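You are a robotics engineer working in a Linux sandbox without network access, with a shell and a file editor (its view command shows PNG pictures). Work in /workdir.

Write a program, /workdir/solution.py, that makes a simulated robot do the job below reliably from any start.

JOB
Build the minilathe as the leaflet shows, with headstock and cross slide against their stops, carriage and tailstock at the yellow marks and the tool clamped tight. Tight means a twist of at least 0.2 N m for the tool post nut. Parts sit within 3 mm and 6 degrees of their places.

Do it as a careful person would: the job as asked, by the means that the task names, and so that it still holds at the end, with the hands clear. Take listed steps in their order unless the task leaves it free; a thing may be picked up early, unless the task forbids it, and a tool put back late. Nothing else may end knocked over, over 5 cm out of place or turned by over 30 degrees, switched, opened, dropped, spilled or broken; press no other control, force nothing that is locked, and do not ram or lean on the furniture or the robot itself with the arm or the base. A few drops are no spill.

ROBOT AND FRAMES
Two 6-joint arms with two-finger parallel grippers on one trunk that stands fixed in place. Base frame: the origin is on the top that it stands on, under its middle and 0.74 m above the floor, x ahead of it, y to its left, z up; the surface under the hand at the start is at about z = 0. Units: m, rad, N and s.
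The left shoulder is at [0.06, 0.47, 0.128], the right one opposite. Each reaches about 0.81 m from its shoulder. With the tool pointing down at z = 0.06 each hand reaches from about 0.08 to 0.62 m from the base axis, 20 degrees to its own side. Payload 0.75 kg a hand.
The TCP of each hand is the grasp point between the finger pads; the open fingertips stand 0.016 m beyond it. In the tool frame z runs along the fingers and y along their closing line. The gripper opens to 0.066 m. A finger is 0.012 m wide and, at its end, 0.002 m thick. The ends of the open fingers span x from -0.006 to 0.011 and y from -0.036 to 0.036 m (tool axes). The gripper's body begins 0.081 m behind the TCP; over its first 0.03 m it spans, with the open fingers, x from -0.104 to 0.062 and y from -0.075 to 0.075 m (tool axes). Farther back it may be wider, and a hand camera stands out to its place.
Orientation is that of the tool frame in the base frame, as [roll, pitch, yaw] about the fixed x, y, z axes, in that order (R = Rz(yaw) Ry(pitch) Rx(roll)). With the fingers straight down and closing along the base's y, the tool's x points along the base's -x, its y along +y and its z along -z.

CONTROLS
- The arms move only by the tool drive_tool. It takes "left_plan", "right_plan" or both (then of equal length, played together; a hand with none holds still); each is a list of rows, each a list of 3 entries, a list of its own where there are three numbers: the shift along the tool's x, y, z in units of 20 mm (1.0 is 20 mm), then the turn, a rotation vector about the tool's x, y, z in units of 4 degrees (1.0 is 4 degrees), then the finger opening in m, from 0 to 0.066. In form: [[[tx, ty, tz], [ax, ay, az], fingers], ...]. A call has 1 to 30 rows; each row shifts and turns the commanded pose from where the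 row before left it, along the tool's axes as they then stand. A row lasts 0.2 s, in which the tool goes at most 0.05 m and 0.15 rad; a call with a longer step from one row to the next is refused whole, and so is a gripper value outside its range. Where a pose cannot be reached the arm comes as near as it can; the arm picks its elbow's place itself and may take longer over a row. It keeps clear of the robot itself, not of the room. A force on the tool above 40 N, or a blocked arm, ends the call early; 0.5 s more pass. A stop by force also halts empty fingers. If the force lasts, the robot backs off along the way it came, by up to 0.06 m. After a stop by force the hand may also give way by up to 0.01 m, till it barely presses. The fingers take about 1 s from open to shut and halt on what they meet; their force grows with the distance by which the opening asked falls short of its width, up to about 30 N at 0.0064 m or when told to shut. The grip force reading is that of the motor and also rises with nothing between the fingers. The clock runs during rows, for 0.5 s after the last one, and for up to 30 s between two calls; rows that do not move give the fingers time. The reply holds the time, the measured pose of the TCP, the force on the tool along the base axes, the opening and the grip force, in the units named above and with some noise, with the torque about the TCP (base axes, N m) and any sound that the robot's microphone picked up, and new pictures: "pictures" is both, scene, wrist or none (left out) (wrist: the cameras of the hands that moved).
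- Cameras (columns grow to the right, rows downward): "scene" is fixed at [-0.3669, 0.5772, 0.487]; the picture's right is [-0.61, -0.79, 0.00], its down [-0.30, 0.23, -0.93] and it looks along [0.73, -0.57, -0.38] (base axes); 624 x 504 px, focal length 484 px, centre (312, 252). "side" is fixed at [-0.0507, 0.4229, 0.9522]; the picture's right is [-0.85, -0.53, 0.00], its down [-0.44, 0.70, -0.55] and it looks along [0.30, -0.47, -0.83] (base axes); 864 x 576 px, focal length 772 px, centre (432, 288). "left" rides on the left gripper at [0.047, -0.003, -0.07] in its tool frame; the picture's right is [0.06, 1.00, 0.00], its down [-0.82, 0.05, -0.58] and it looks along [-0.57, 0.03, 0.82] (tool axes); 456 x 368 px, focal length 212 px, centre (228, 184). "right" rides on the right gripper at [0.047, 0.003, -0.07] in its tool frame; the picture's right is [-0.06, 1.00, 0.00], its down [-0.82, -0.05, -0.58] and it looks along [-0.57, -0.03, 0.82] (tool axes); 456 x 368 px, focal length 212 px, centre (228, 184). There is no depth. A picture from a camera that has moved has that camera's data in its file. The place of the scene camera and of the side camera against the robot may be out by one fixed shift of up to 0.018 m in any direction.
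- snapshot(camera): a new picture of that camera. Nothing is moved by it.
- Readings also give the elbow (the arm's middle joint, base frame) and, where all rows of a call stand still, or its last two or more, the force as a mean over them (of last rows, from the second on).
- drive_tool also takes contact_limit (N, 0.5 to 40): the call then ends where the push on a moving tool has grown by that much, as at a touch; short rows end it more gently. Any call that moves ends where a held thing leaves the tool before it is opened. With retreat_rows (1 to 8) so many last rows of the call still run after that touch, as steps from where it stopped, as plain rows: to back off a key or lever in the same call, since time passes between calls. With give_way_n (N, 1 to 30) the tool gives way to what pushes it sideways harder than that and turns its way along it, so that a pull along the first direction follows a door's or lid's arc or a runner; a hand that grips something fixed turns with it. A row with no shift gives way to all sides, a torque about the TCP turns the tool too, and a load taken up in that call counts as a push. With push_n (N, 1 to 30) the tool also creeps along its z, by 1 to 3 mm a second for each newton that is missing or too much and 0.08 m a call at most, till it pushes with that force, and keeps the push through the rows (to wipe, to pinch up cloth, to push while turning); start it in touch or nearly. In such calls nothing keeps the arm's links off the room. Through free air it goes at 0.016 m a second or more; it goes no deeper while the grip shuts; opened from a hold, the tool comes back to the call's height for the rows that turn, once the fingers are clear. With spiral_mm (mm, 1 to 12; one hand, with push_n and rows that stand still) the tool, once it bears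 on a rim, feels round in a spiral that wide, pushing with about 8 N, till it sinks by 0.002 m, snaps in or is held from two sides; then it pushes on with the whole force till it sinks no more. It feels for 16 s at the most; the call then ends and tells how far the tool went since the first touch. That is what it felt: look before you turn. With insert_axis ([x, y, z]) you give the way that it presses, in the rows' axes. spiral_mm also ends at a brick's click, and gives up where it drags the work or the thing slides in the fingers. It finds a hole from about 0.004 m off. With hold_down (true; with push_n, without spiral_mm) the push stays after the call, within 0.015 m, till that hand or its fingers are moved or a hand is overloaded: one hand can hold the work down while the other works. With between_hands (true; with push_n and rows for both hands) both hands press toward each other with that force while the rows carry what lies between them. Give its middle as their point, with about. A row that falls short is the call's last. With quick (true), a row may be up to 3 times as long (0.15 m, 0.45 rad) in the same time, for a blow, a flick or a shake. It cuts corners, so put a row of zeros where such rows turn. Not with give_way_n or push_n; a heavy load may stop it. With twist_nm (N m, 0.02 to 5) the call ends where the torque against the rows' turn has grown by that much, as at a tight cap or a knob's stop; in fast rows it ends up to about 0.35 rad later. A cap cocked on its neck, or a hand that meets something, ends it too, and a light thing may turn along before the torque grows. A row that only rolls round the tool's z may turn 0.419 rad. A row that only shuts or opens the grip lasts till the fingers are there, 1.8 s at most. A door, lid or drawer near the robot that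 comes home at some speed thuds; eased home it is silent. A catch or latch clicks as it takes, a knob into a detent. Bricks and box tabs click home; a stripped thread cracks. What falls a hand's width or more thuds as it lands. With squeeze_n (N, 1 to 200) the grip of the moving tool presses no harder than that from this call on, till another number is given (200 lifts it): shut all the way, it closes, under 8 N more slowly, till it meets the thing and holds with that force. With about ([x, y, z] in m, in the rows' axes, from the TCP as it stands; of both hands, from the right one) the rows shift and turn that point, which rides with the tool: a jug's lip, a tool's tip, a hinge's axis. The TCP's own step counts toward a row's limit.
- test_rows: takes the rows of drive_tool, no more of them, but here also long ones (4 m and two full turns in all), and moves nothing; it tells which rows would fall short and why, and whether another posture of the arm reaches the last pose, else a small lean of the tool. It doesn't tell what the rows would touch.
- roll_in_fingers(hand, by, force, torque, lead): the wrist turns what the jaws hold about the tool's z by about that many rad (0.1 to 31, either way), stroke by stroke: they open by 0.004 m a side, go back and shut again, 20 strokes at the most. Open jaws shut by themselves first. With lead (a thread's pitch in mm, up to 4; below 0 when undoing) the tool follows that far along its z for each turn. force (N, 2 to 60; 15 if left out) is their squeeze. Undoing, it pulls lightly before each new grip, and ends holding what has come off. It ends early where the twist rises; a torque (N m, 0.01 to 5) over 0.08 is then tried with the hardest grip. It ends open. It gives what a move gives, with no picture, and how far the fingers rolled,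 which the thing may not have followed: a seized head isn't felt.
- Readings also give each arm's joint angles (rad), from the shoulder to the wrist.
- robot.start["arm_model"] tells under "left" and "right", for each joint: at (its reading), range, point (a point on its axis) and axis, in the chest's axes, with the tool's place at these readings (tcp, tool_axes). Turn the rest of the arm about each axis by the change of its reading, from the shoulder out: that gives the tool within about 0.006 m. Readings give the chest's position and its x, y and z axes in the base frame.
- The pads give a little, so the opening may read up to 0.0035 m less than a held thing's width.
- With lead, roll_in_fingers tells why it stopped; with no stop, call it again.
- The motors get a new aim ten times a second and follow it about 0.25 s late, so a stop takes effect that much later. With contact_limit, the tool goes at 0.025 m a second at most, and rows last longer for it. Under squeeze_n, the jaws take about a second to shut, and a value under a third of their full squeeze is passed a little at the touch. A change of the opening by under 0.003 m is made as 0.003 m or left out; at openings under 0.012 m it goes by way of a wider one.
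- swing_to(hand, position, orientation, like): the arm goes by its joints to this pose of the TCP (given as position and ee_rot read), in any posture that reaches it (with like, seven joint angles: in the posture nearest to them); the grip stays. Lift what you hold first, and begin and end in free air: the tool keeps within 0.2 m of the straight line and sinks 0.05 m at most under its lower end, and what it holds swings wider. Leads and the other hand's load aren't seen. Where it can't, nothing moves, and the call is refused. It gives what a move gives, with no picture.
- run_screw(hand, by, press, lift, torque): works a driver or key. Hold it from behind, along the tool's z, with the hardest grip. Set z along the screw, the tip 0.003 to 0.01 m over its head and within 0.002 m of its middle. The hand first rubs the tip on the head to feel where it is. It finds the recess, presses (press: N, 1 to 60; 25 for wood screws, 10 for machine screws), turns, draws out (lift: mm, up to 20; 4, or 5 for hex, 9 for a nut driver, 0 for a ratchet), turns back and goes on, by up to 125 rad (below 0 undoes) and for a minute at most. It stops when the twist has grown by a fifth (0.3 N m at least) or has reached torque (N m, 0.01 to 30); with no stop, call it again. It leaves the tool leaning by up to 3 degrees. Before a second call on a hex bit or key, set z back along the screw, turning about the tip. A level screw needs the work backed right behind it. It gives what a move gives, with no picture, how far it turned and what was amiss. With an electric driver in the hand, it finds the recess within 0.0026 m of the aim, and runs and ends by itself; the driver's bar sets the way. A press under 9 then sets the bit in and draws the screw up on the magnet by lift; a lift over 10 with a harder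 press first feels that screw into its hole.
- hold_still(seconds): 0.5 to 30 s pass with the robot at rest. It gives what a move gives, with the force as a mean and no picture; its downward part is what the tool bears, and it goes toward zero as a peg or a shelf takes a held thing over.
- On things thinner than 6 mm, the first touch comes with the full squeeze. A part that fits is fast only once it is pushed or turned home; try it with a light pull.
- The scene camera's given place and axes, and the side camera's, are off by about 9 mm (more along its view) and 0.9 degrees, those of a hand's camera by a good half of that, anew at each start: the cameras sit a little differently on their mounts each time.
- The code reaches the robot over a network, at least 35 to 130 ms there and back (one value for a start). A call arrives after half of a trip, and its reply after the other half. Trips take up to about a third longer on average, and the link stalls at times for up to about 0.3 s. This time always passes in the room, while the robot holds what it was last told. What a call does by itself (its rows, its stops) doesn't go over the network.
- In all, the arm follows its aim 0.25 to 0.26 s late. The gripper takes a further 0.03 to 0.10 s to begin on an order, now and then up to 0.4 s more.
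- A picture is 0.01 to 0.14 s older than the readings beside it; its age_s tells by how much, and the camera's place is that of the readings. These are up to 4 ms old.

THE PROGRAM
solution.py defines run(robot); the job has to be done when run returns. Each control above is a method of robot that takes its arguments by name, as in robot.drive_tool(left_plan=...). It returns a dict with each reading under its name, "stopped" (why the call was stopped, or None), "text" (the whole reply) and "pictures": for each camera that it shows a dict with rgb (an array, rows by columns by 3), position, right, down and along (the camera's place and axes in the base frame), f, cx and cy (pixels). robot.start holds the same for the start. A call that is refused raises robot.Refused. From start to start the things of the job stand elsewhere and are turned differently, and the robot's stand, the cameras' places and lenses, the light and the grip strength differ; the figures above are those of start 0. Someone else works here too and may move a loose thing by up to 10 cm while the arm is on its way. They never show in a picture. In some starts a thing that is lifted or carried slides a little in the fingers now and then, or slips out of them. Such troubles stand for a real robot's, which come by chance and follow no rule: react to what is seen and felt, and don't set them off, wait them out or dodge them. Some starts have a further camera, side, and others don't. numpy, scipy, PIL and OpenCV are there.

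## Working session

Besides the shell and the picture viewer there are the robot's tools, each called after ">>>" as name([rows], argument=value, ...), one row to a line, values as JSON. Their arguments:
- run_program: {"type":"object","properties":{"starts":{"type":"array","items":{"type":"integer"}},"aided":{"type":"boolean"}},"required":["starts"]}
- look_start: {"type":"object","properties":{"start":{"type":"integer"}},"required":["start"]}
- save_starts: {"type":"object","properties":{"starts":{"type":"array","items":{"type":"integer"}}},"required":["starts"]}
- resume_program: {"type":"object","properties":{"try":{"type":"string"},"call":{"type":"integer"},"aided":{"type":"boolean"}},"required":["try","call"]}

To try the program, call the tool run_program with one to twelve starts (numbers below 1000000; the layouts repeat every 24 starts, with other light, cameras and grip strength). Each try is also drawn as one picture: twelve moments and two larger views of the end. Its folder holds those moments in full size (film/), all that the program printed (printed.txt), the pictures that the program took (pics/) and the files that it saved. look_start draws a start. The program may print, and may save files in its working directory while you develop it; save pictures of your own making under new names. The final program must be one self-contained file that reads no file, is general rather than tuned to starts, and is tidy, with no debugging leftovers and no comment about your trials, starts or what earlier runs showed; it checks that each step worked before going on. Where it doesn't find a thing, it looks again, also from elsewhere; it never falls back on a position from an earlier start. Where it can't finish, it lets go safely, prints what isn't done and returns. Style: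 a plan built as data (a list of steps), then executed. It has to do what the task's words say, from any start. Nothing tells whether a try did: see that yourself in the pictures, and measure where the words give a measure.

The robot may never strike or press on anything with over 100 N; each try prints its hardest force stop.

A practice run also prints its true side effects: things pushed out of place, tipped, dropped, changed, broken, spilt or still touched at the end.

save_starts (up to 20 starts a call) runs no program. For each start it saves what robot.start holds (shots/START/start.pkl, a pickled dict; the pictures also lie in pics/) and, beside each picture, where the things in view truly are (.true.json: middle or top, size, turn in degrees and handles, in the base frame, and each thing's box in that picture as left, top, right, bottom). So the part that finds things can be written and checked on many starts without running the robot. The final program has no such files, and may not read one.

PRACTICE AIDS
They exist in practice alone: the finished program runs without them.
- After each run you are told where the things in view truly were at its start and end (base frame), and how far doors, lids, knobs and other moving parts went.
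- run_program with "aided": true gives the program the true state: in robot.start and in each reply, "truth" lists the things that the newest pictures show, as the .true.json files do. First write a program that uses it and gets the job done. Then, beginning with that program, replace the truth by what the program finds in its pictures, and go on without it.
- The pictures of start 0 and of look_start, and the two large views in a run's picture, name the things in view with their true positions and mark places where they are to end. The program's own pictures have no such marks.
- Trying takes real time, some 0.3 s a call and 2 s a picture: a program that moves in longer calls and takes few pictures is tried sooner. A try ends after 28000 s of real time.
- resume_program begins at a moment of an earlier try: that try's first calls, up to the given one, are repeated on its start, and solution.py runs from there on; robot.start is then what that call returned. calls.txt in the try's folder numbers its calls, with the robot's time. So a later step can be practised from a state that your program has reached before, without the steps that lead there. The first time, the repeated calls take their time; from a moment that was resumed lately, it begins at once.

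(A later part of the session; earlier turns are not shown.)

```bash
cd /workdir; ls; wc -l src/*.py; cat devrun.py; cat build.py
```

```text
ba.py
ba0.pkl
ba1.pkl
body.py
both.sh
build.py
cal0.py
crops.py
devlib.py
devrun.py
dm.py
dv.py
ed.py
exlib.py
exp1.py
exp10.py
exp11.py
exp2.py
exp3.py
exp4.py
exp5.py
exp6.py
exp7.py
exp8.py
exp9.py
log0.pkl
log1.pkl
lv.py
mont.py
old
pics
probe.py
resume.txt
runs
shots
sm.py
solution.py
src
start0
t1.py
t10.py
t11.py
t12.py
t13.py
t14.py
t15.py
t16.py
t17.py
t18.py
t19.py
t2.py
t20.py
t21.py
t22.py
t23.py
t24.py
t25.py
t26.py
t27.py
t28.py
t29.py
t3.py
t30.py
t31.py
t32.py
t33.py
t34.py
t35.py
t36.py
t37.py
t38.py
t39.py
t4.py
t40.py
t41.py
t42.py
t43.py
t44.py
t5.py
t50.py
t51.py
t52.py
t53.py
t54.py
t55.py
t6.py
t7.py
t8.py
t9.py
tr.py
v
xo.py
   231 src/a_geo.py
   153 src/b_parts.py
   205 src/c_vis.py
   147 src/d_arm.py
   117 src/e_calib.py
   334 src/f_find.py
   129 src/g_world.py
   297 src/h_plan.py
   103 src/i_steps.py
   270 src/j_rig.py
   273 src/k_build.py
   193 src/l_job.py
  2452 total

import glob, traceback, os
DEV_TRIES=9; REAL_LIMIT=3300; EXPLORE_ONLY=False
_note=Rig.note
def _checkpoint(self,step):
    state={k:v for k,v in self.__dict__.items() if k not in('robot','log','parts','corrections','deadline')}
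    state['parts']={PLAN.index(s):p for s,p in self.parts.items()}
    class P(pickle.Pickler):
        def persistent_id(self,o):
            if isinstance(o,Shape):
                return next((k for k,v in SHAPES.items() if v is o),None) or {id(ROOM):'ROOM',id(TRUNK):'TRUNK',id(ARM_FOOT):'ARM_FOOT'}[id(o)]
            if isinstance(o,type) and o.__name__ in('Arm','Thing','World','HandPicture'): return 'class '+o.__name__
    with open(f'ck{self.calls}.pkl','wb') as f: P(f).dump(state)
    self.note('STEP',step.part)
    _save(self)
def _save(self):
    with open('log.pkl','ab') as f:
        for n,e in enumerate(self.log):
            if e: pickle.dump(dict(e,n=n,white={a.name:getattr(a,'white',None) for a in self.arms}),f); self.log[n]=None
Builder.checkpoint=_checkpoint
def load_checkpoint(rig,f):
    class U(pickle.Unpickler):
        def persistent_load(self,k): return SHAPES[k] if k in SHAPES else globals()[k.replace('class ','')]
    state=U(open(f,'rb')).load()
    state['parts']={PLAN[i]:p for i,p in state['parts'].items()}
    rig.__dict__.update(state); rig.troubles=0
def run(robot):
    import sys
    out=sys.stdout; sys.stdout=sys.stderr=open('notes.txt','w',buffering=1)
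    try: run_(robot)
    finally:
        sys.stdout=out; print(open('notes.txt').read().splitlines()[-3][:200])
def run_(robot):
    rig=Builder(robot)
    import signal, resource, threading
    def _alarm(*a): raise OutOfTime
    try: signal.signal(signal.SIGALRM,_alarm); signal.alarm(REAL_LIMIT)
    except ValueError: print('no alarm')
    _send=Rig.send; t0=time.time()
    def send(self,*a,**k):
        if time.time()-t0>REAL_LIMIT: raise OutOfTime
        return _send(self,*a,**k)
    Rig.send=send
    pickle.dump({k:v for k,v in robot.start.items() if k!='pictures'},open('start.pkl','wb'))
    try:
        if robot.start['time']>1: load_checkpoint(rig,open('/workdir/resume.txt').read().strip())
        else: rig.explore()
        if EXPLORE_ONLY: rig.checkpoint(PLAN[0]); return rig.note('rss',resource.getrusage(0).ru_maxrss//1024,'cpu',time.process_time(),'real',time.time()-t0)
        left=rig.build()
        rig.note('LEFT',[s.part for s in left])
        rig.note(' '.join('%s %.1f/%.1f/%.1f'%(s.part,e[0],norm(e[1]),e[2]/DEG) for s,p in rig.parts.items() for e in [s.errors(p,rig.named(s.onto))]))
    except Exception: traceback.print_exc()
    _save(rig)
    rig.note('cpu',time.process_time(),'rss',resource.getrusage(0).ru_maxrss//1024,'real',time.time()-t0)
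import sys,re,glob
# python3 build.py [final] extra.py ... : concatenates src + extras into solution.py; 'final' drops lines ending '# dev'
final='final' in sys.argv
files=sorted(glob.glob('src/[a-z]_*.py'))+[a for a in sys.argv[1:] if a!='final']
out=''.join(l for f in files for l in open(f) if not l.startswith('from src.') and not(final and l.rstrip().endswith('# dev')))
out=re.sub(r'\n{4,}','\n\n\n',out);out=re.sub(r'\n{3,}(    def )',r'\n\n\1',out).rstrip()+'\n'
open('solution.py','w').write(out)
```

```bash
cd /workdir; cat src/l_job.py; cat src/i_steps.py
```

```text
from src.k_build import *  # dev


# ---------------------------------------------------------------- the job

# How near its seat a part has to be: the first figure, and each next one after a further try to do better.
PLACED_WITHIN, PLACED_ANGLE = (1.3, 1.7, 2.1, 2.4), 4 * DEG
TRIES, MISSED = 9, 20


class Builder(Hands):
    """Works through the plan, each time from how things are seen to stand."""

    def __init__(self, robot):
        super().__init__(robot)
        self.parts, self.corrections, self.tight = {}, dict.fromkeys(PLAN, 0), False
        self.troubles = 0  # dev

    def named(self, name):
        return next(thing for thing in self.world.things if thing.name == name)

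    def step_of(self, part):
        return next(step for step in self.parts if self.parts[step] is part)

    def part_for(self, step):
        """The thing that a step mounts; it's looked for again if it hasn't been found yet."""
        if step not in self.parts:
            free = [thing for thing in self.world.things if thing.name == step.part and thing not in self.parts.values()]
            free = free or self.find([step.part], self.survey(self.arms, RANDOM.uniform(-12, 4)))
            if not free:
                raise Trouble(f"no {step.part} is to be seen")
            self.parts[step] = min(free, key=lambda thing: norm(thing.middle - apply(self.named(step.onto).T, step.seat[:3, 3])))
            if step.has_entered(self.parts[step], self.named(step.onto)):
                self.settle(self.parts[step], self.parts[step].T)
        return self.parts[step]

    def is_done(self, step):
        part = self.parts.get(step)
        if not part or getattr(part.carrier, "name", None) != step.onto:
            return False
        short, aside, angle = step.errors(part, part.carrier)
        within = PLACED_WITHIN[min(self.corrections[step], len(PLACED_WITHIN) - 1)]
        return abs(short) < within and norm(aside) < PLACED_WITHIN[-1] and angle < PLACED_ANGLE and (self.tight or step.kind != "screw")

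    def inspect(self, step):
        """Measures afresh how far a mounted part is from its seat."""
        part = self.parts[step]
        self.tag = "inspect " + part.name  # dev
        before = step.errors(part, part.carrier)  # dev
        self.world.put(part, step.pose_at(part, part.carrier, step.errors(part, part.carrier)[0]), step.play, part.carrier)
        self.views(part.middle, 45 + part.shape.radius, 2)
        self.note("  inspected", part.name, *(f"{a:.1f} {b} {c / DEG:.1f}" for a, b, c in (before, step.errors(part, part.carrier))), self.s(part))  # dev
        self.expect(part)

    def refit(self, thing, pictures):
        """Looks in pictures for a thing, and for what carries it, near their poses. Returns whether it's seen there."""
        thing.missed, borne, length = 0, 0, 0
        for picture in pictures:
            for link in reversed(thing.chain):
                self.world.follow(picture, link, 3)
        for picture in pictures:
            self.see(picture)
            borne, length = borne - self.doubt(thing), length + self.support.get(thing, (0, 0))[1]
        self.note("  refit", thing.name, round(borne), round(length))  # dev
        return borne > 0 and length > 30

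    def find_again(self, thing):
        """Looks for a lost thing where it was, then round about, then on the whole table; it's kept clear of meanwhile."""
        spot, riders = thing.middle, [other for other in self.world.things if thing in other.chain]
        self.tag = "find " + thing.name  # dev
        thing.missed = LOST
        pictures = self.views(spot, 40 + min(thing.shape.radius, 90), 3)
        for rider in riders:
            rider.missed = 0
        if self.refit(thing, pictures):
            return None if thing.carrier else self.settle(thing, thing.T)
        for rider in riders:
            rider.missed = LOST
        if thing.name in FIXTURES:
            search = Search(self.survey(self.arms), self.sighted())
            found = [find_fixture(search, thing.name, *(spot[:2, None] + (-140, 140)), 180).thing]
        else:
            pictures += self.views(spot, 190, 4)
            found = (pictures and self.find([thing.name], pictures, spot)
                     or self.find([thing.name], self.survey(self.arms, RANDOM.uniform(-12, 4))))
        if not found:
            raise Trouble(f"no {thing.name} is to be seen")
        self.world.things = [other for other in self.world.things if other not in found]
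        self.settle(thing, found[0].T)
        for rider in riders:
            rider.missed = 0

    def settle(self, thing, T):
        """Enters a thing that has been found, as mounted if it's seen to be."""
        self.world.put(thing, T, LEVEL if thing.name in FIXTURES else LYING)
        self.parts = {step: part for step, part in self.parts.items() if part is not thing}
        for step, onto in product(PLAN, self.world.things):
            if (step.part, step.onto) == (thing.name, onto.name) and step.has_entered(thing, onto):
                self.world.put(thing, T, step.play, onto)
                self.parts[step] = thing

    def choose(self, step, part, onto):
        """The next move for a step, with the grip that the part is held in, if it is."""
        arm = part.carrier if isinstance(part.carrier, Arm) else None
        if step.has_entered(part, onto):
            sources = [Place(part.T[None] @ twin, PICK_GAP, 0, "slot") for twin in symmetries(part.name)]
            targets = seat_places(step, onto, step.errors(part, onto)[0])
        else:
            sources = [Place(from_above(part.T @ twin), PICK_GAP) for twin in symmetries(part.name, flips=True)]
            targets = seat_places(step, onto)
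        move = plan_move(self.arms, part, sources, targets, self.obstacles(part), self.picture, arm and self.hold(arm))
        if not move:
            if arm:
                self.free_hand(arm)
            raise Trouble(f"the {part.name} can't be reached")
        self.note(" plan", part.name, move.arm.name, "cost", round(move.cost, 1), move.target.kind, move.target.short, "w", round(move.grip.width), "tilt", *(round(np.degrees(np.arccos(-(p.path[-1] @ move.grip.T)[2, 2]))) for p in (move.source, move.target)))  # dev
        return move

    def advance(self, step):
        """Brings a step's part one move nearer to its seat."""
        part, onto = self.part_for(step), self.named(step.onto)
        if part.carrier is onto and step.errors(part, onto)[0] < 4:
            self.inspect(step)
            if self.is_done(step):
                return
            self.corrections[step] += 1
        if not isinstance(part.carrier, Arm):
            move = self.choose(step, part, onto)
            self.take(move, part)
            if move.source.kind != "slot":
                self.lift(move.arm)
        move = self.choose(step, part, onto)
        self.set_down(move.arm, move.target) if move.target.kind == "rest" else self.mount(move, step, onto)

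    def free_hand(self, arm):
        """Lets go of the held part where it will stay: in its opening if it's far enough in, or else on the table."""
        part = self.held(arm)
        step = self.step_of(part)
        onto = self.named(step.onto)
        if step.has_entered(part, onto, step.hold):
            self.let_go(arm, part.T, step.play, onto)
        else:
            if step.has_entered(part, onto, -LINE_UP):
                self.withdraw(arm, step, onto)
            self.put_away(arm)

    def recover(self):
        """Finds again whatever has slipped in the fingers or out of them, or isn't where it was."""
        for arm in filter(self.held, self.arms):
            part = self.held(arm)
            self.set_fingers(arm, 0)
            if arm.width < 3:
                self.note("  DROPPED", part.name, part.middle)  # dev
                step, arm.load = self.step_of(part), 0
                fall = cast(self.obstacles(), part.middle, -Z[None])[0][0] - 12
                self.world.put(part, moved(part.T, -Z * fall * (not step.has_entered(part, self.named(step.onto)))), LYING)
                part.missed = LOST
            elif part.missed > MISSED and not self.world.follow(self.picture, part, 3):
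                part.missed = LOST
                self.free_hand(arm)
                part.missed = LOST
            elif any(thing.missed == LOST for thing in self.obstacles()):
                self.free_hand(arm)
        while not any(map(self.held, self.arms)):
            lost = [thing for thing in self.world.things if thing.missed > MISSED]
            if not lost:
                break
            self.note("  MISSED", [(t.name, round(t.missed, 0)) for t in lost])  # dev
            self.find_again(min(lost, key=lambda thing: len(thing.chain)))

    def next_step(self):
        """The step whose part is in a hand, or else the first one that isn't done."""
        held = [step for step, part in self.parts.items() if isinstance(part.carrier, Arm)]
        return next(iter(held + [step for step in PLAN if not self.is_done(step)]), None)

    def build(self):
        """Does the next step again and again, till all are done or one has failed too often."""
        tries = dict.fromkeys(PLAN, 0)
        while max(tries.values()) < TRIES:
            step = self.next_step()
            try:
                self.recover()
                step = self.next_step()
                if not step:
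                    break
                self.checkpoint(step)  # dev
                self.advance(step)
            except Trouble as error:
                print(f"{step.part}: {error}")
                self.troubles += 1 + 3 * ("to be seen" in str(error))  # dev
                if self.troubles > DEV_TRIES: break  # dev
            tries[step] += 1
        return [step for step in PLAN if not self.is_done(step)]
from src.h_plan import *  # dev


# ---------------------------------------------------------------- the leaflet's steps

@dataclass(eq=False)
class Step:
    """A part goes to its seat on another along a way, which is given in the other's frame, from a depth before the seat.

    Its kind is "stop" or "mark" where it slides in a slot to one of these, "shaft" where it's pushed home sideways,
    "drop" where it's lowered, and "screw" for the nut. A step isn't backed if a push would slide the other part away.
    The approach leads from before the opening out into free air.
    """
    part: str
    onto: str
    seat: np.ndarray
    way: np.ndarray
    depth: float
    kind: str
    backed: bool = True
    approach: tuple = (0, 0, LIFT)

    @property
    def slides(self):
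        return self.kind in ("stop", "mark")

    @property
    def lead(self):
        """The point of the part that enters first."""
        return self.way * (SHAPES[self.part].solids[0].corners @ self.way).max() * self.slides

    @property
    def play(self):
        return play(six(0.3 + (2.5 if self.slides else 1.2) * np.abs(self.way @ self.seat[:3, :3]), 0.7))

    @property
    def hold(self):
        """How far the part has to be in to stay there when it's let go."""
        return min(self.depth / 2, 28 if self.kind != "drop" else 3)

    def pose_at(self, part, onto, short=0.0):
        """The part's pose a distance short of its seat, turned as near to its present pose as its symmetry allows."""
        twins = onto.T @ moved(self.seat, -short * self.way) @ symmetries(self.part)
        T = twins[norm(gap(twins, part.T)[:, 3:]).argmin()]
        return T @ turn(Z, rotvec(inv(T) @ part.T)[2] / DEG * part.shape.round)

    def errors(self, part, onto):
        """How far a part is short of its seat, its leading point off to the side, and by what angle it's turned."""
        seat, way = self.pose_at(part, onto), onto.T[:3, :3] @ self.way
        off = apply(part.T, self.lead) - apply(seat, self.lead)
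        return -off @ way, off - (off @ way) * way, norm(gap(seat, part.T)[3:])

    def has_entered(self, part, onto, by=2):
        short, aside, angle = self.errors(part, onto)
        return -40 < short < self.depth - by and norm(aside) < 4 and angle < 12 * DEG


PLAN = [
    Step("headstock", "bed", shift(-99.3, 0, 44), -X, 260, "stop"),
    Step("gear", "headstock", shift(-25, 0, SPINDLE_HEIGHT) @ turn(Y, -90), X, 15.1, "shaft", backed=False),
    Step("chuck", "headstock", shift(25, 0, SPINDLE_HEIGHT) @ turn(Y, 90), -X, 14.8, "shaft"),
    Step("motor", "headstock", shift(0, 0, 55.9), -Z, 9.5, "drop"),
    Step("guard", "bed", shift(-136.8, 0, 10.1), -Z, 11.7, "drop", approach=(-32, 0, 12)),
    Step("carriage", "bed", shift(6, 0, 44.1), -X, 151.8, "mark"),
    Step("slide", "carriage", shift(0, -13.8, 15.9), Y, 75.6, "stop"),
    Step("post", "slide", shift(0, -12, 9.9), -Z, 29.6, "drop"),
    Step("tool", "post", shift(-9.9, -2, 3.9), -Z, 4.8, "drop"),
    Step("ring", "post", shift(0, 0, 11.9), -Z, 17.7, "drop"),
    Step("nut", "ring", shift(0, 0, 7.8), -Z, 9.9, "screw"),
    Step("tailstock", "bed", shift(96, 0, 44.1), -X, 61.7, "mark"),
    Step("centre", "tailstock", shift(7, 0, SPINDLE_HEIGHT) @ turn(Y, -90), X, 28.8, "shaft", backed=False),
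    Step("stop", "bed", shift(144.3, 0, 10.1), -Z, 11.7, "drop"),
    Step("wheel", "slide", shift(0, -49.9, 4.7) @ turn(X, 90), Y, 14.8, "shaft"),
    Step("wheel", "tailstock", shift(22, 0, SPINDLE_HEIGHT) @ turn(Y, 90), -X, 14.4, "shaft", backed=False),
]
LINE_UP = 5


def way_home(thing):
    """The shift that would bring a mounted thing to its place, by its own slot and those of the parts that carry it."""
    total = np.zeros(3)
    for link, step in product(thing.chain[:-1], PLAN):
        if step.slides and step.part == link.name:
            short = step.errors(link, link.carrier)[0]
            total += link.carrier.T[:3, :3] @ step.way * (max(short, 0) if step.kind == "stop" else short)
    return total


def seat_places(step, onto, start=None):
    """The ways onto a seat: all the way in, or in a slot also part way, from outside or from a distance in the slot."""
    first = step.depth + LINE_UP if start is None else start
    ends = [0]
    if step.slides:
        ends += [end for end in np.arange(step.depth - 50, 10, -35) if end < first - 20]
    places = []
    for end in ends:
        distances = np.linspace(first, end, int(abs(first - end) / 25) + 2)
        path = onto.T @ moved(step.seat, -np.outer(distances, step.way))
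        if start is None:
            path = np.r_[moved(path[0], np.outer((1, 0.65, 0.3), onto.T[:3, :3] @ step.approach)), path]
        cost = (REGRIP_COST + end / 50) * (end > 0)
        places += [Place(path @ twin, RELEASE_GAP, cost, step.kind, end) for twin in symmetries(step.part)]
    return places
```

```bash
cd /workdir; cat src/k_build.py
```

```text
from src.j_rig import *  # dev


# ---------------------------------------------------------------- handling parts

HOVER, CAPTURE, GREATEST_DRAG = 0.4, 0.45, 14
WRIST_TURN, WRIST_FRICTION, SNUG, TIGHT = 160 * DEG, 0.06, 0.13, 0.2
WIGGLE = np.array([(np.cos(angle), np.sin(angle)) for angle in np.arange(7) * 60 * DEG] + [(0, 0)])
DISC = np.array([spot for spot in 4 * even_points(260) - 2 if norm(spot) < 2])


class Lost(Trouble):
    """A thing isn't seen where it should be."""

    def __init__(self, thing):
        super().__init__(f"the {thing.name} isn't where it was")
        thing.missed = LOST


class Hands(Rig):
    """Takes, carries, sets down and mounts parts, by short moves with a look after each."""

    def expect(self, *things):
        """Makes sure that the last picture doesn't speak against some things' poses."""
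        for thing in things:
            if self.doubt(thing, 0.45) > 4:
                self.note("  lost", thing.name, self.s(thing))  # dev
                raise Lost(thing)

    def stir(self, thing, share):
        """Allows for a touch having moved a thing and all that carries it."""
        for link in thing.chain:
            self.world.loosen(link, share / 4 if link.name == "bed" else share)

    def take(self, move, part):
        """Goes to a part and grips it."""
        arm, grip = move.arm, move.grip
        self.world.put(part, move.source.path[-1], part.play, part.carrier)
        self.tag = "take " + part.name  # dev
        self.open_to(arm, grip.width + 2 * move.source.gap)
        self.go(arm, arm.solve(part.T @ grip.T @ shift(0, 0, -STAND_OFF)))
        self.expect(part)
        self.note("  standoff", arm.name, gap(part.T @ grip.T @ shift(0, 0, -STAND_OFF), arm.tool()) / six(1, 1), self.s(part))  # dev
        turned, lead = other_way_round(part, [self.picture], self.obstacles(part))
        self.note("  way round", round(lead, 1))  # dev
        if lead > TELLTALE and not part.carrier:
            self.world.put(part, turned, LYING)
            raise Trouble(f"the {part.name} lies the other way round")
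        self.close_in(arm, part, grip, (22, 9, 3))

    def close_in(self, arm, part, grip, distances=()):
        """Brings the open fingers round a part by way of some distances from it, watching it, and shuts them."""
        opening = arm.fingers
        try:
            for back in (*distances, 0, 0, 0):
                self.stir(part, 0.1)
                self.shift_to(arm, part.T @ grip.T @ shift(0, 0, -back))
                self.expect(part)
                off = gap(np.eye(4), inv(part.T @ grip.T) @ arm.tool())
                if norm(off[:3]) < 1.0:
                    break
            if norm(off[:3]) > 3.5:
                raise Trouble(f"the fingers don't get round the {part.name}")
            self.set_fingers(arm, 0)
            self.note("  gripped", off / six(1, 1), self.s(part), "width", round(arm.width, 1), grip.width)  # dev
            if not -3.5 < arm.width - grip.width < 2:
                self.set_fingers(arm, opening)
                raise Lost(part)
        except Trouble:
            self.shift_to(arm, arm.tool() @ shift(0, 0, -STAND_OFF))
            raise
        held = stepped(grip.T, gap(np.eye(4), inv(grip.T) @ inv(part.T) @ arm.tool()) * (1, 0, 1, 0, 1, 0))
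        self.world.put(part, arm.tool() @ inv(held), play_in_hand(held), arm)

    def carry(self, arm, T, **options):
        """Moves the held part straight to a nearby pose."""
        part = self.held(arm)
        self.shift_to(arm, T @ inv(arm.eye() @ part.local), **options)
        self.expect(part)

    def lift(self, arm):
        part = self.held(arm)
        start, arm.load, trim = part.T, WEIGHTS.get(part.name, 0.3), arm.trim
        for height in (LIFT / 3, LIFT):
            self.world.loosen(part, 0.7)
            self.carry(arm, moved(start, height * Z), learn=0.4 * (height == LIFT))
        self.note("  lifted", gap(moved(start, height * Z), part.T) / six(1, 1), self.s(part), "trim", (arm.trim - trim) / DEG)  # dev

    def bring(self, arm, T):
        """Takes the held part round the things to a pose."""
        part = self.held(arm)
        before = part.local  # dev
        self.world.loosen(part, 0.3)
        self.go(arm, arm.solve(T @ inv(arm.eye() @ part.local)))
        self.expect(part)
        self.note("  brought", gap(T, part.T) / six(1, 1), self.s(part), "slip", gap(before, part.local) / six(1, 1))  # dev

    def let_go(self, arm, T, part_play, carrier=None):
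        """Releases the held part, which is to stay at a pose, draws the hand back and sees that it has."""
        part, width = self.held(arm), arm.width
        arm.load = 0
        self.drive(arm, [arm.q], look=False, learn=0)
        self.world.put(part, T, part_play, carrier)
        postures = arm.solve(arm.tool() @ pose(np.outer((0, 0.3, 0.6, 1), -STAND_OFF * Z)))
        gaps = [gap for gap in (8, 5) if arm_room(arm, postures, min(width + 2 * gap, OPEN), self.obstacles(part)).min() > 2]
        self.set_fingers(arm, width + 2 * max(gaps + [RELEASE_GAP]))
        self.draw_back(arm, part)

    def draw_back(self, arm, part):
        start = arm.tool()
        for back in (12, STAND_OFF):
            self.stir(part, 0.4)
            self.shift_to(arm, start @ shift(0, 0, -back))
        self.expect(part)
        self.get_clear(arm)

    def set_down(self, arm, place):
        part, rest = self.held(arm), place.path[-1]
        self.tag = "set down " + part.name  # dev
        self.bring(arm, place.path[0])
        for height in (14, 5):
            self.carry(arm, moved(rest, height * Z))
        for _ in range(4):
            before = part.T[2, 3]
            self.carry(arm, moved(rest, (before - rest[2, 3] - 2.5) * Z), learn=0)
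            if part.T[2, 3] > before - 1 or part.T[2, 3] < rest[2, 3] - 2:
                break
        self.note("  down", gap(rest, part.T) / six(1, 1))  # dev
        self.let_go(arm, part.T, LYING)
        self.note("  lies", gap(rest, part.T) / six(1, 1), self.s(part))  # dev

    def put_away(self, arm):
        """Sets the held part down wherever it will lie, as it's held."""
        part = self.held(arm)
        things = self.obstacles(part)
        for ups in (RESTS[part.name], [X, Y, Z, -X, -Y, -Z], [part.T[2, :3]]):
            move = plan_move(self.arms, part, [Place(part.T[None], 0, kind="slot")], rests(part, things, ups), things, self.picture, self.hold(arm))
            if move:
                return self.set_down(arm, move.target)
        raise Trouble(f"there's no place for the {part.name}")

    def hold(self, arm):
        """An arm with the grip that it holds its part in."""
        return arm, Grip(inv(self.held(arm).T) @ arm.tool(), arm.width)

    def line_up(self, arm, step, onto):
        """Brings the held part along the step's approach to just before the opening."""
        part, hover = self.held(arm), HOVER * Z * step.slides
        stages = [(LINE_UP, 1)] * 2 * (step.approach[2] < LIFT) + [(LINE_UP, 0.35), (LINE_UP, 0)] + [(2, 0)] * 3
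        for short, share in stages:
            self.carry(arm, moved(step.pose_at(part, onto, step.depth + short), hover + share * onto.T[:3, :3] @ step.approach))
            self.expect(onto)
            now, aside, angle = step.errors(part, onto)
            self.note("    line", round(now - step.depth, 1), aside - hover, round(angle / DEG, 1), self.s(part, onto))  # dev
            if short < LINE_UP and norm(aside - hover) < 0.7 and angle < 1 * DEG:
                break

    def push_in(self, arm, step, onto, end):
        """Moves the held part along its way till it's a distance short of its seat. Returns whether it got there.

        Each time that it's blocked before the opening, the opening is sought where it's then likeliest to be. Once it's
        in, it steers what it's mounted on back to its place.
        """
        part, stalls, origin = self.held(arm), 0, onto.T
        way = origin[:3, :3] @ step.way
        across = np.linalg.svd(way[None])[2][1:]
        bias = HOVER * Z * step.slides
        guesses, odds = bias + DISC @ across, np.exp(-norm(DISC) / 0.45)
        firm = step.backed and step.kind != "mark" and end == 0
        for _ in range(32):
            short = step.errors(part, onto)[0]
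            inside = step.depth - short
            home = way_home(onto) * (inside > 3 and end < step.depth)
            left = short - end + firm * max(home @ way - 0.4, 0)
            if abs(left) < (6 if end > 20 else 0.4 if firm else 0.7) + 0.7 * (stalls > 0):
                return True
            if stalls > (3 if inside > 2 else 8) or norm(gap(origin, onto.T)[:3]) > GREATEST_DRAG:
                break
            stride = max(min(left + 0.8 * firm, 2.5 if stalls else max(1.5 - inside, 1.5) if inside < 2 else 1 + 2 * inside, 40), -12)
            tool = moved(step.pose_at(part, onto, short - stride), bias + np.clip(across @ home, -2, 2) @ across) @ inv(arm.eye() @ part.local)
            before = apply(part.T, step.lead)
            self.stir(onto, 0.3)
            self.world.loosen(part, 0.15)
            if stalls:
                postures = arm.solve(moved(tool, 0.7 * WIGGLE @ across - np.outer(np.linspace(stride, 0, len(WIGGLE)) * 0.6, way)))
                push = way * np.sign(stride) * min(stalls, 4) * step.backed
                self.drive(arm, postures, learn=0, push=push, about=apply(inv(tool) @ part.T, step.lead))
            else:
                self.shift_to(arm, tool, learn=0)
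            self.expect(part, onto)
            now, aside, angle = step.errors(part, onto)
            gain = (apply(part.T, step.lead) - before) @ way if firm and now < 1.5 else short - now
            stalls = stalls + 1 if gain / stride < 0.3 and (now < step.depth + 1.5 or abs(stride) > 2.4) else 0
            if now < step.depth - 2:
                bias = 0.6 * bias + 0.4 * aside
            elif stalls:
                odds = odds * (1 - 0.8 * np.exp(-0.5 * (norm(guesses - aside) / CAPTURE) ** 2))
                bias = guesses[(np.exp(-0.5 * (norm(guesses[:, None] - guesses) / CAPTURE) ** 2) @ odds).argmax()]
            self.note("    push", round(stride, 1), "->", round(now, 1), aside, round(angle / DEG, 1), stalls, "bias", bias, "onto", gap(origin, onto.T)[:3], self.s(part, onto))  # dev
        return False

    def withdraw(self, arm, step, onto):
        """Takes the held part back out into free air."""
        self.push_in(arm, step, onto, step.depth + LINE_UP)
        self.carry(arm, moved(self.held(arm).T, onto.T[:3, :3] @ step.approach))

    def mount(self, move, step, onto):
        """Puts the held part onto its seat, or as far toward it as the move goes."""
        arm, part = move.arm, self.held(move.arm)
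        self.tag = "mount " + part.name  # dev
        if not step.has_entered(part, onto):
            self.bring(arm, move.target.path[0])
            self.expect(onto)
            self.line_up(arm, step, onto)
        end = min(step.depth - 2.5, step.errors(part, onto)[0]) if step.kind == "screw" else move.target.short
        if not self.push_in(arm, step, onto, end) and not step.has_entered(part, onto, step.hold):
            self.withdraw(arm, step, onto)
            raise Trouble(f"the {part.name} doesn't go in")
        if step.kind == "screw":
            self.screw(arm, step, onto)
        self.let_go(arm, step.pose_at(part, onto, step.errors(part, onto)[0]), step.play, onto)
        now, aside, angle = step.errors(part, onto)  # dev
        self.note("  released", round(now, 1), aside, round(angle / DEG, 1), self.s(part))  # dev

    def steer_home(self, arm, onto):
        """By the part that is held on them, draws the parts under it back to their places."""
        for _ in range(3):
            if norm(way_home(onto)) > 0.7:
                self.stir(onto, 0.5)
                self.carry(arm, moved(self.held(arm).T, way_home(onto)), learn=0)
                self.note("    steered", way_home(onto))  # dev

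    def stroke(self, arm, step, onto):
        """Turns the held nut till the wrist's range ends or the pads begin to slip. Returns the greatest twist."""
        nut, twists = self.held(arm), [0, 0]
        start = nut.local
        while arm.q[5] < WRIST_TURN - 5 * DEG and (np.array(twists) > SNUG).sum() < 7 and min(twists[-2:]) < 1.8 * TIGHT:
            angle = 5 if max(twists[-2:]) > SNUG else 16 if step.errors(nut, onto)[0] < 1.6 else 80
            self.stir(onto, 0.3)
            self.world.loosen(nut, 0.4)
            self.roll(arm, min(angle * DEG, WRIST_TURN - arm.q[5]))
            twists.append(arm.twist)
            now, aside, angle = step.errors(nut, onto)  # dev
            self.note("    roll", round(arm.q[5] / DEG), "lag", round((arm.aim - arm.q)[5] / DEG, 2), "twist", round(arm.twist, 2), "short", round(now, 2), "walk", gap(start, nut.local)[:3], "home", way_home(onto)[:2], self.s(nut, onto), round(arm.width, 1), [t["yaw"] for t in self.last["truth"] or [] if "nut" in str(t)])  # dev
            self.expect(nut)
            if norm(gap(start, nut.local)[:3]) > 2.5:
                break
        self.roll(arm, arm.q[5] - arm.aim[5], look=False)
        return np.convolve(twists, (0.5, 0.5)).max()

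    def wind_back(self, arm, step, onto):
        """Lets go of the nut, turns the wrist back and grips the nut again."""
        nut = self.held(arm)
        grip = min(grips(nut.name), key=lambda grip: grip.T[2, 2] + grip.cost)
        self.world.put(nut, step.pose_at(nut, onto, step.errors(nut, onto)[0]), step.play, onto)
        self.set_fingers(arm, grip.width + 2 * PICK_GAP)
        self.roll(arm, -WRIST_TURN - arm.q[5])
        turned = Thing(nut.name, nut.shape, arm.tool() @ inv(grip.T))
        self.world.put(nut, step.pose_at(turned, onto, step.errors(nut, onto)[0]), step.play, onto)
        self.close_in(arm, nut, grip)

    def screw(self, arm, step, onto):
        """Turns the held nut down, stroke by stroke, till two strokes have found it tight with something to spare."""
        arm.load, twists = 0, []
        for _ in range(16):
            self.checkpoint(step)  # dev
            twists.append(self.stroke(arm, step, onto))
            self.note("   stroke", twists[-1])  # dev
            self.wind_back(arm, step, onto)
            self.steer_home(arm, onto)
            if (np.array(twists) > TIGHT + WRIST_FRICTION).sum() > 1 or (np.array(twists) > SNUG).sum() > 5:
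                break
        self.tight = max(twists) > TIGHT + WRIST_FRICTION
```

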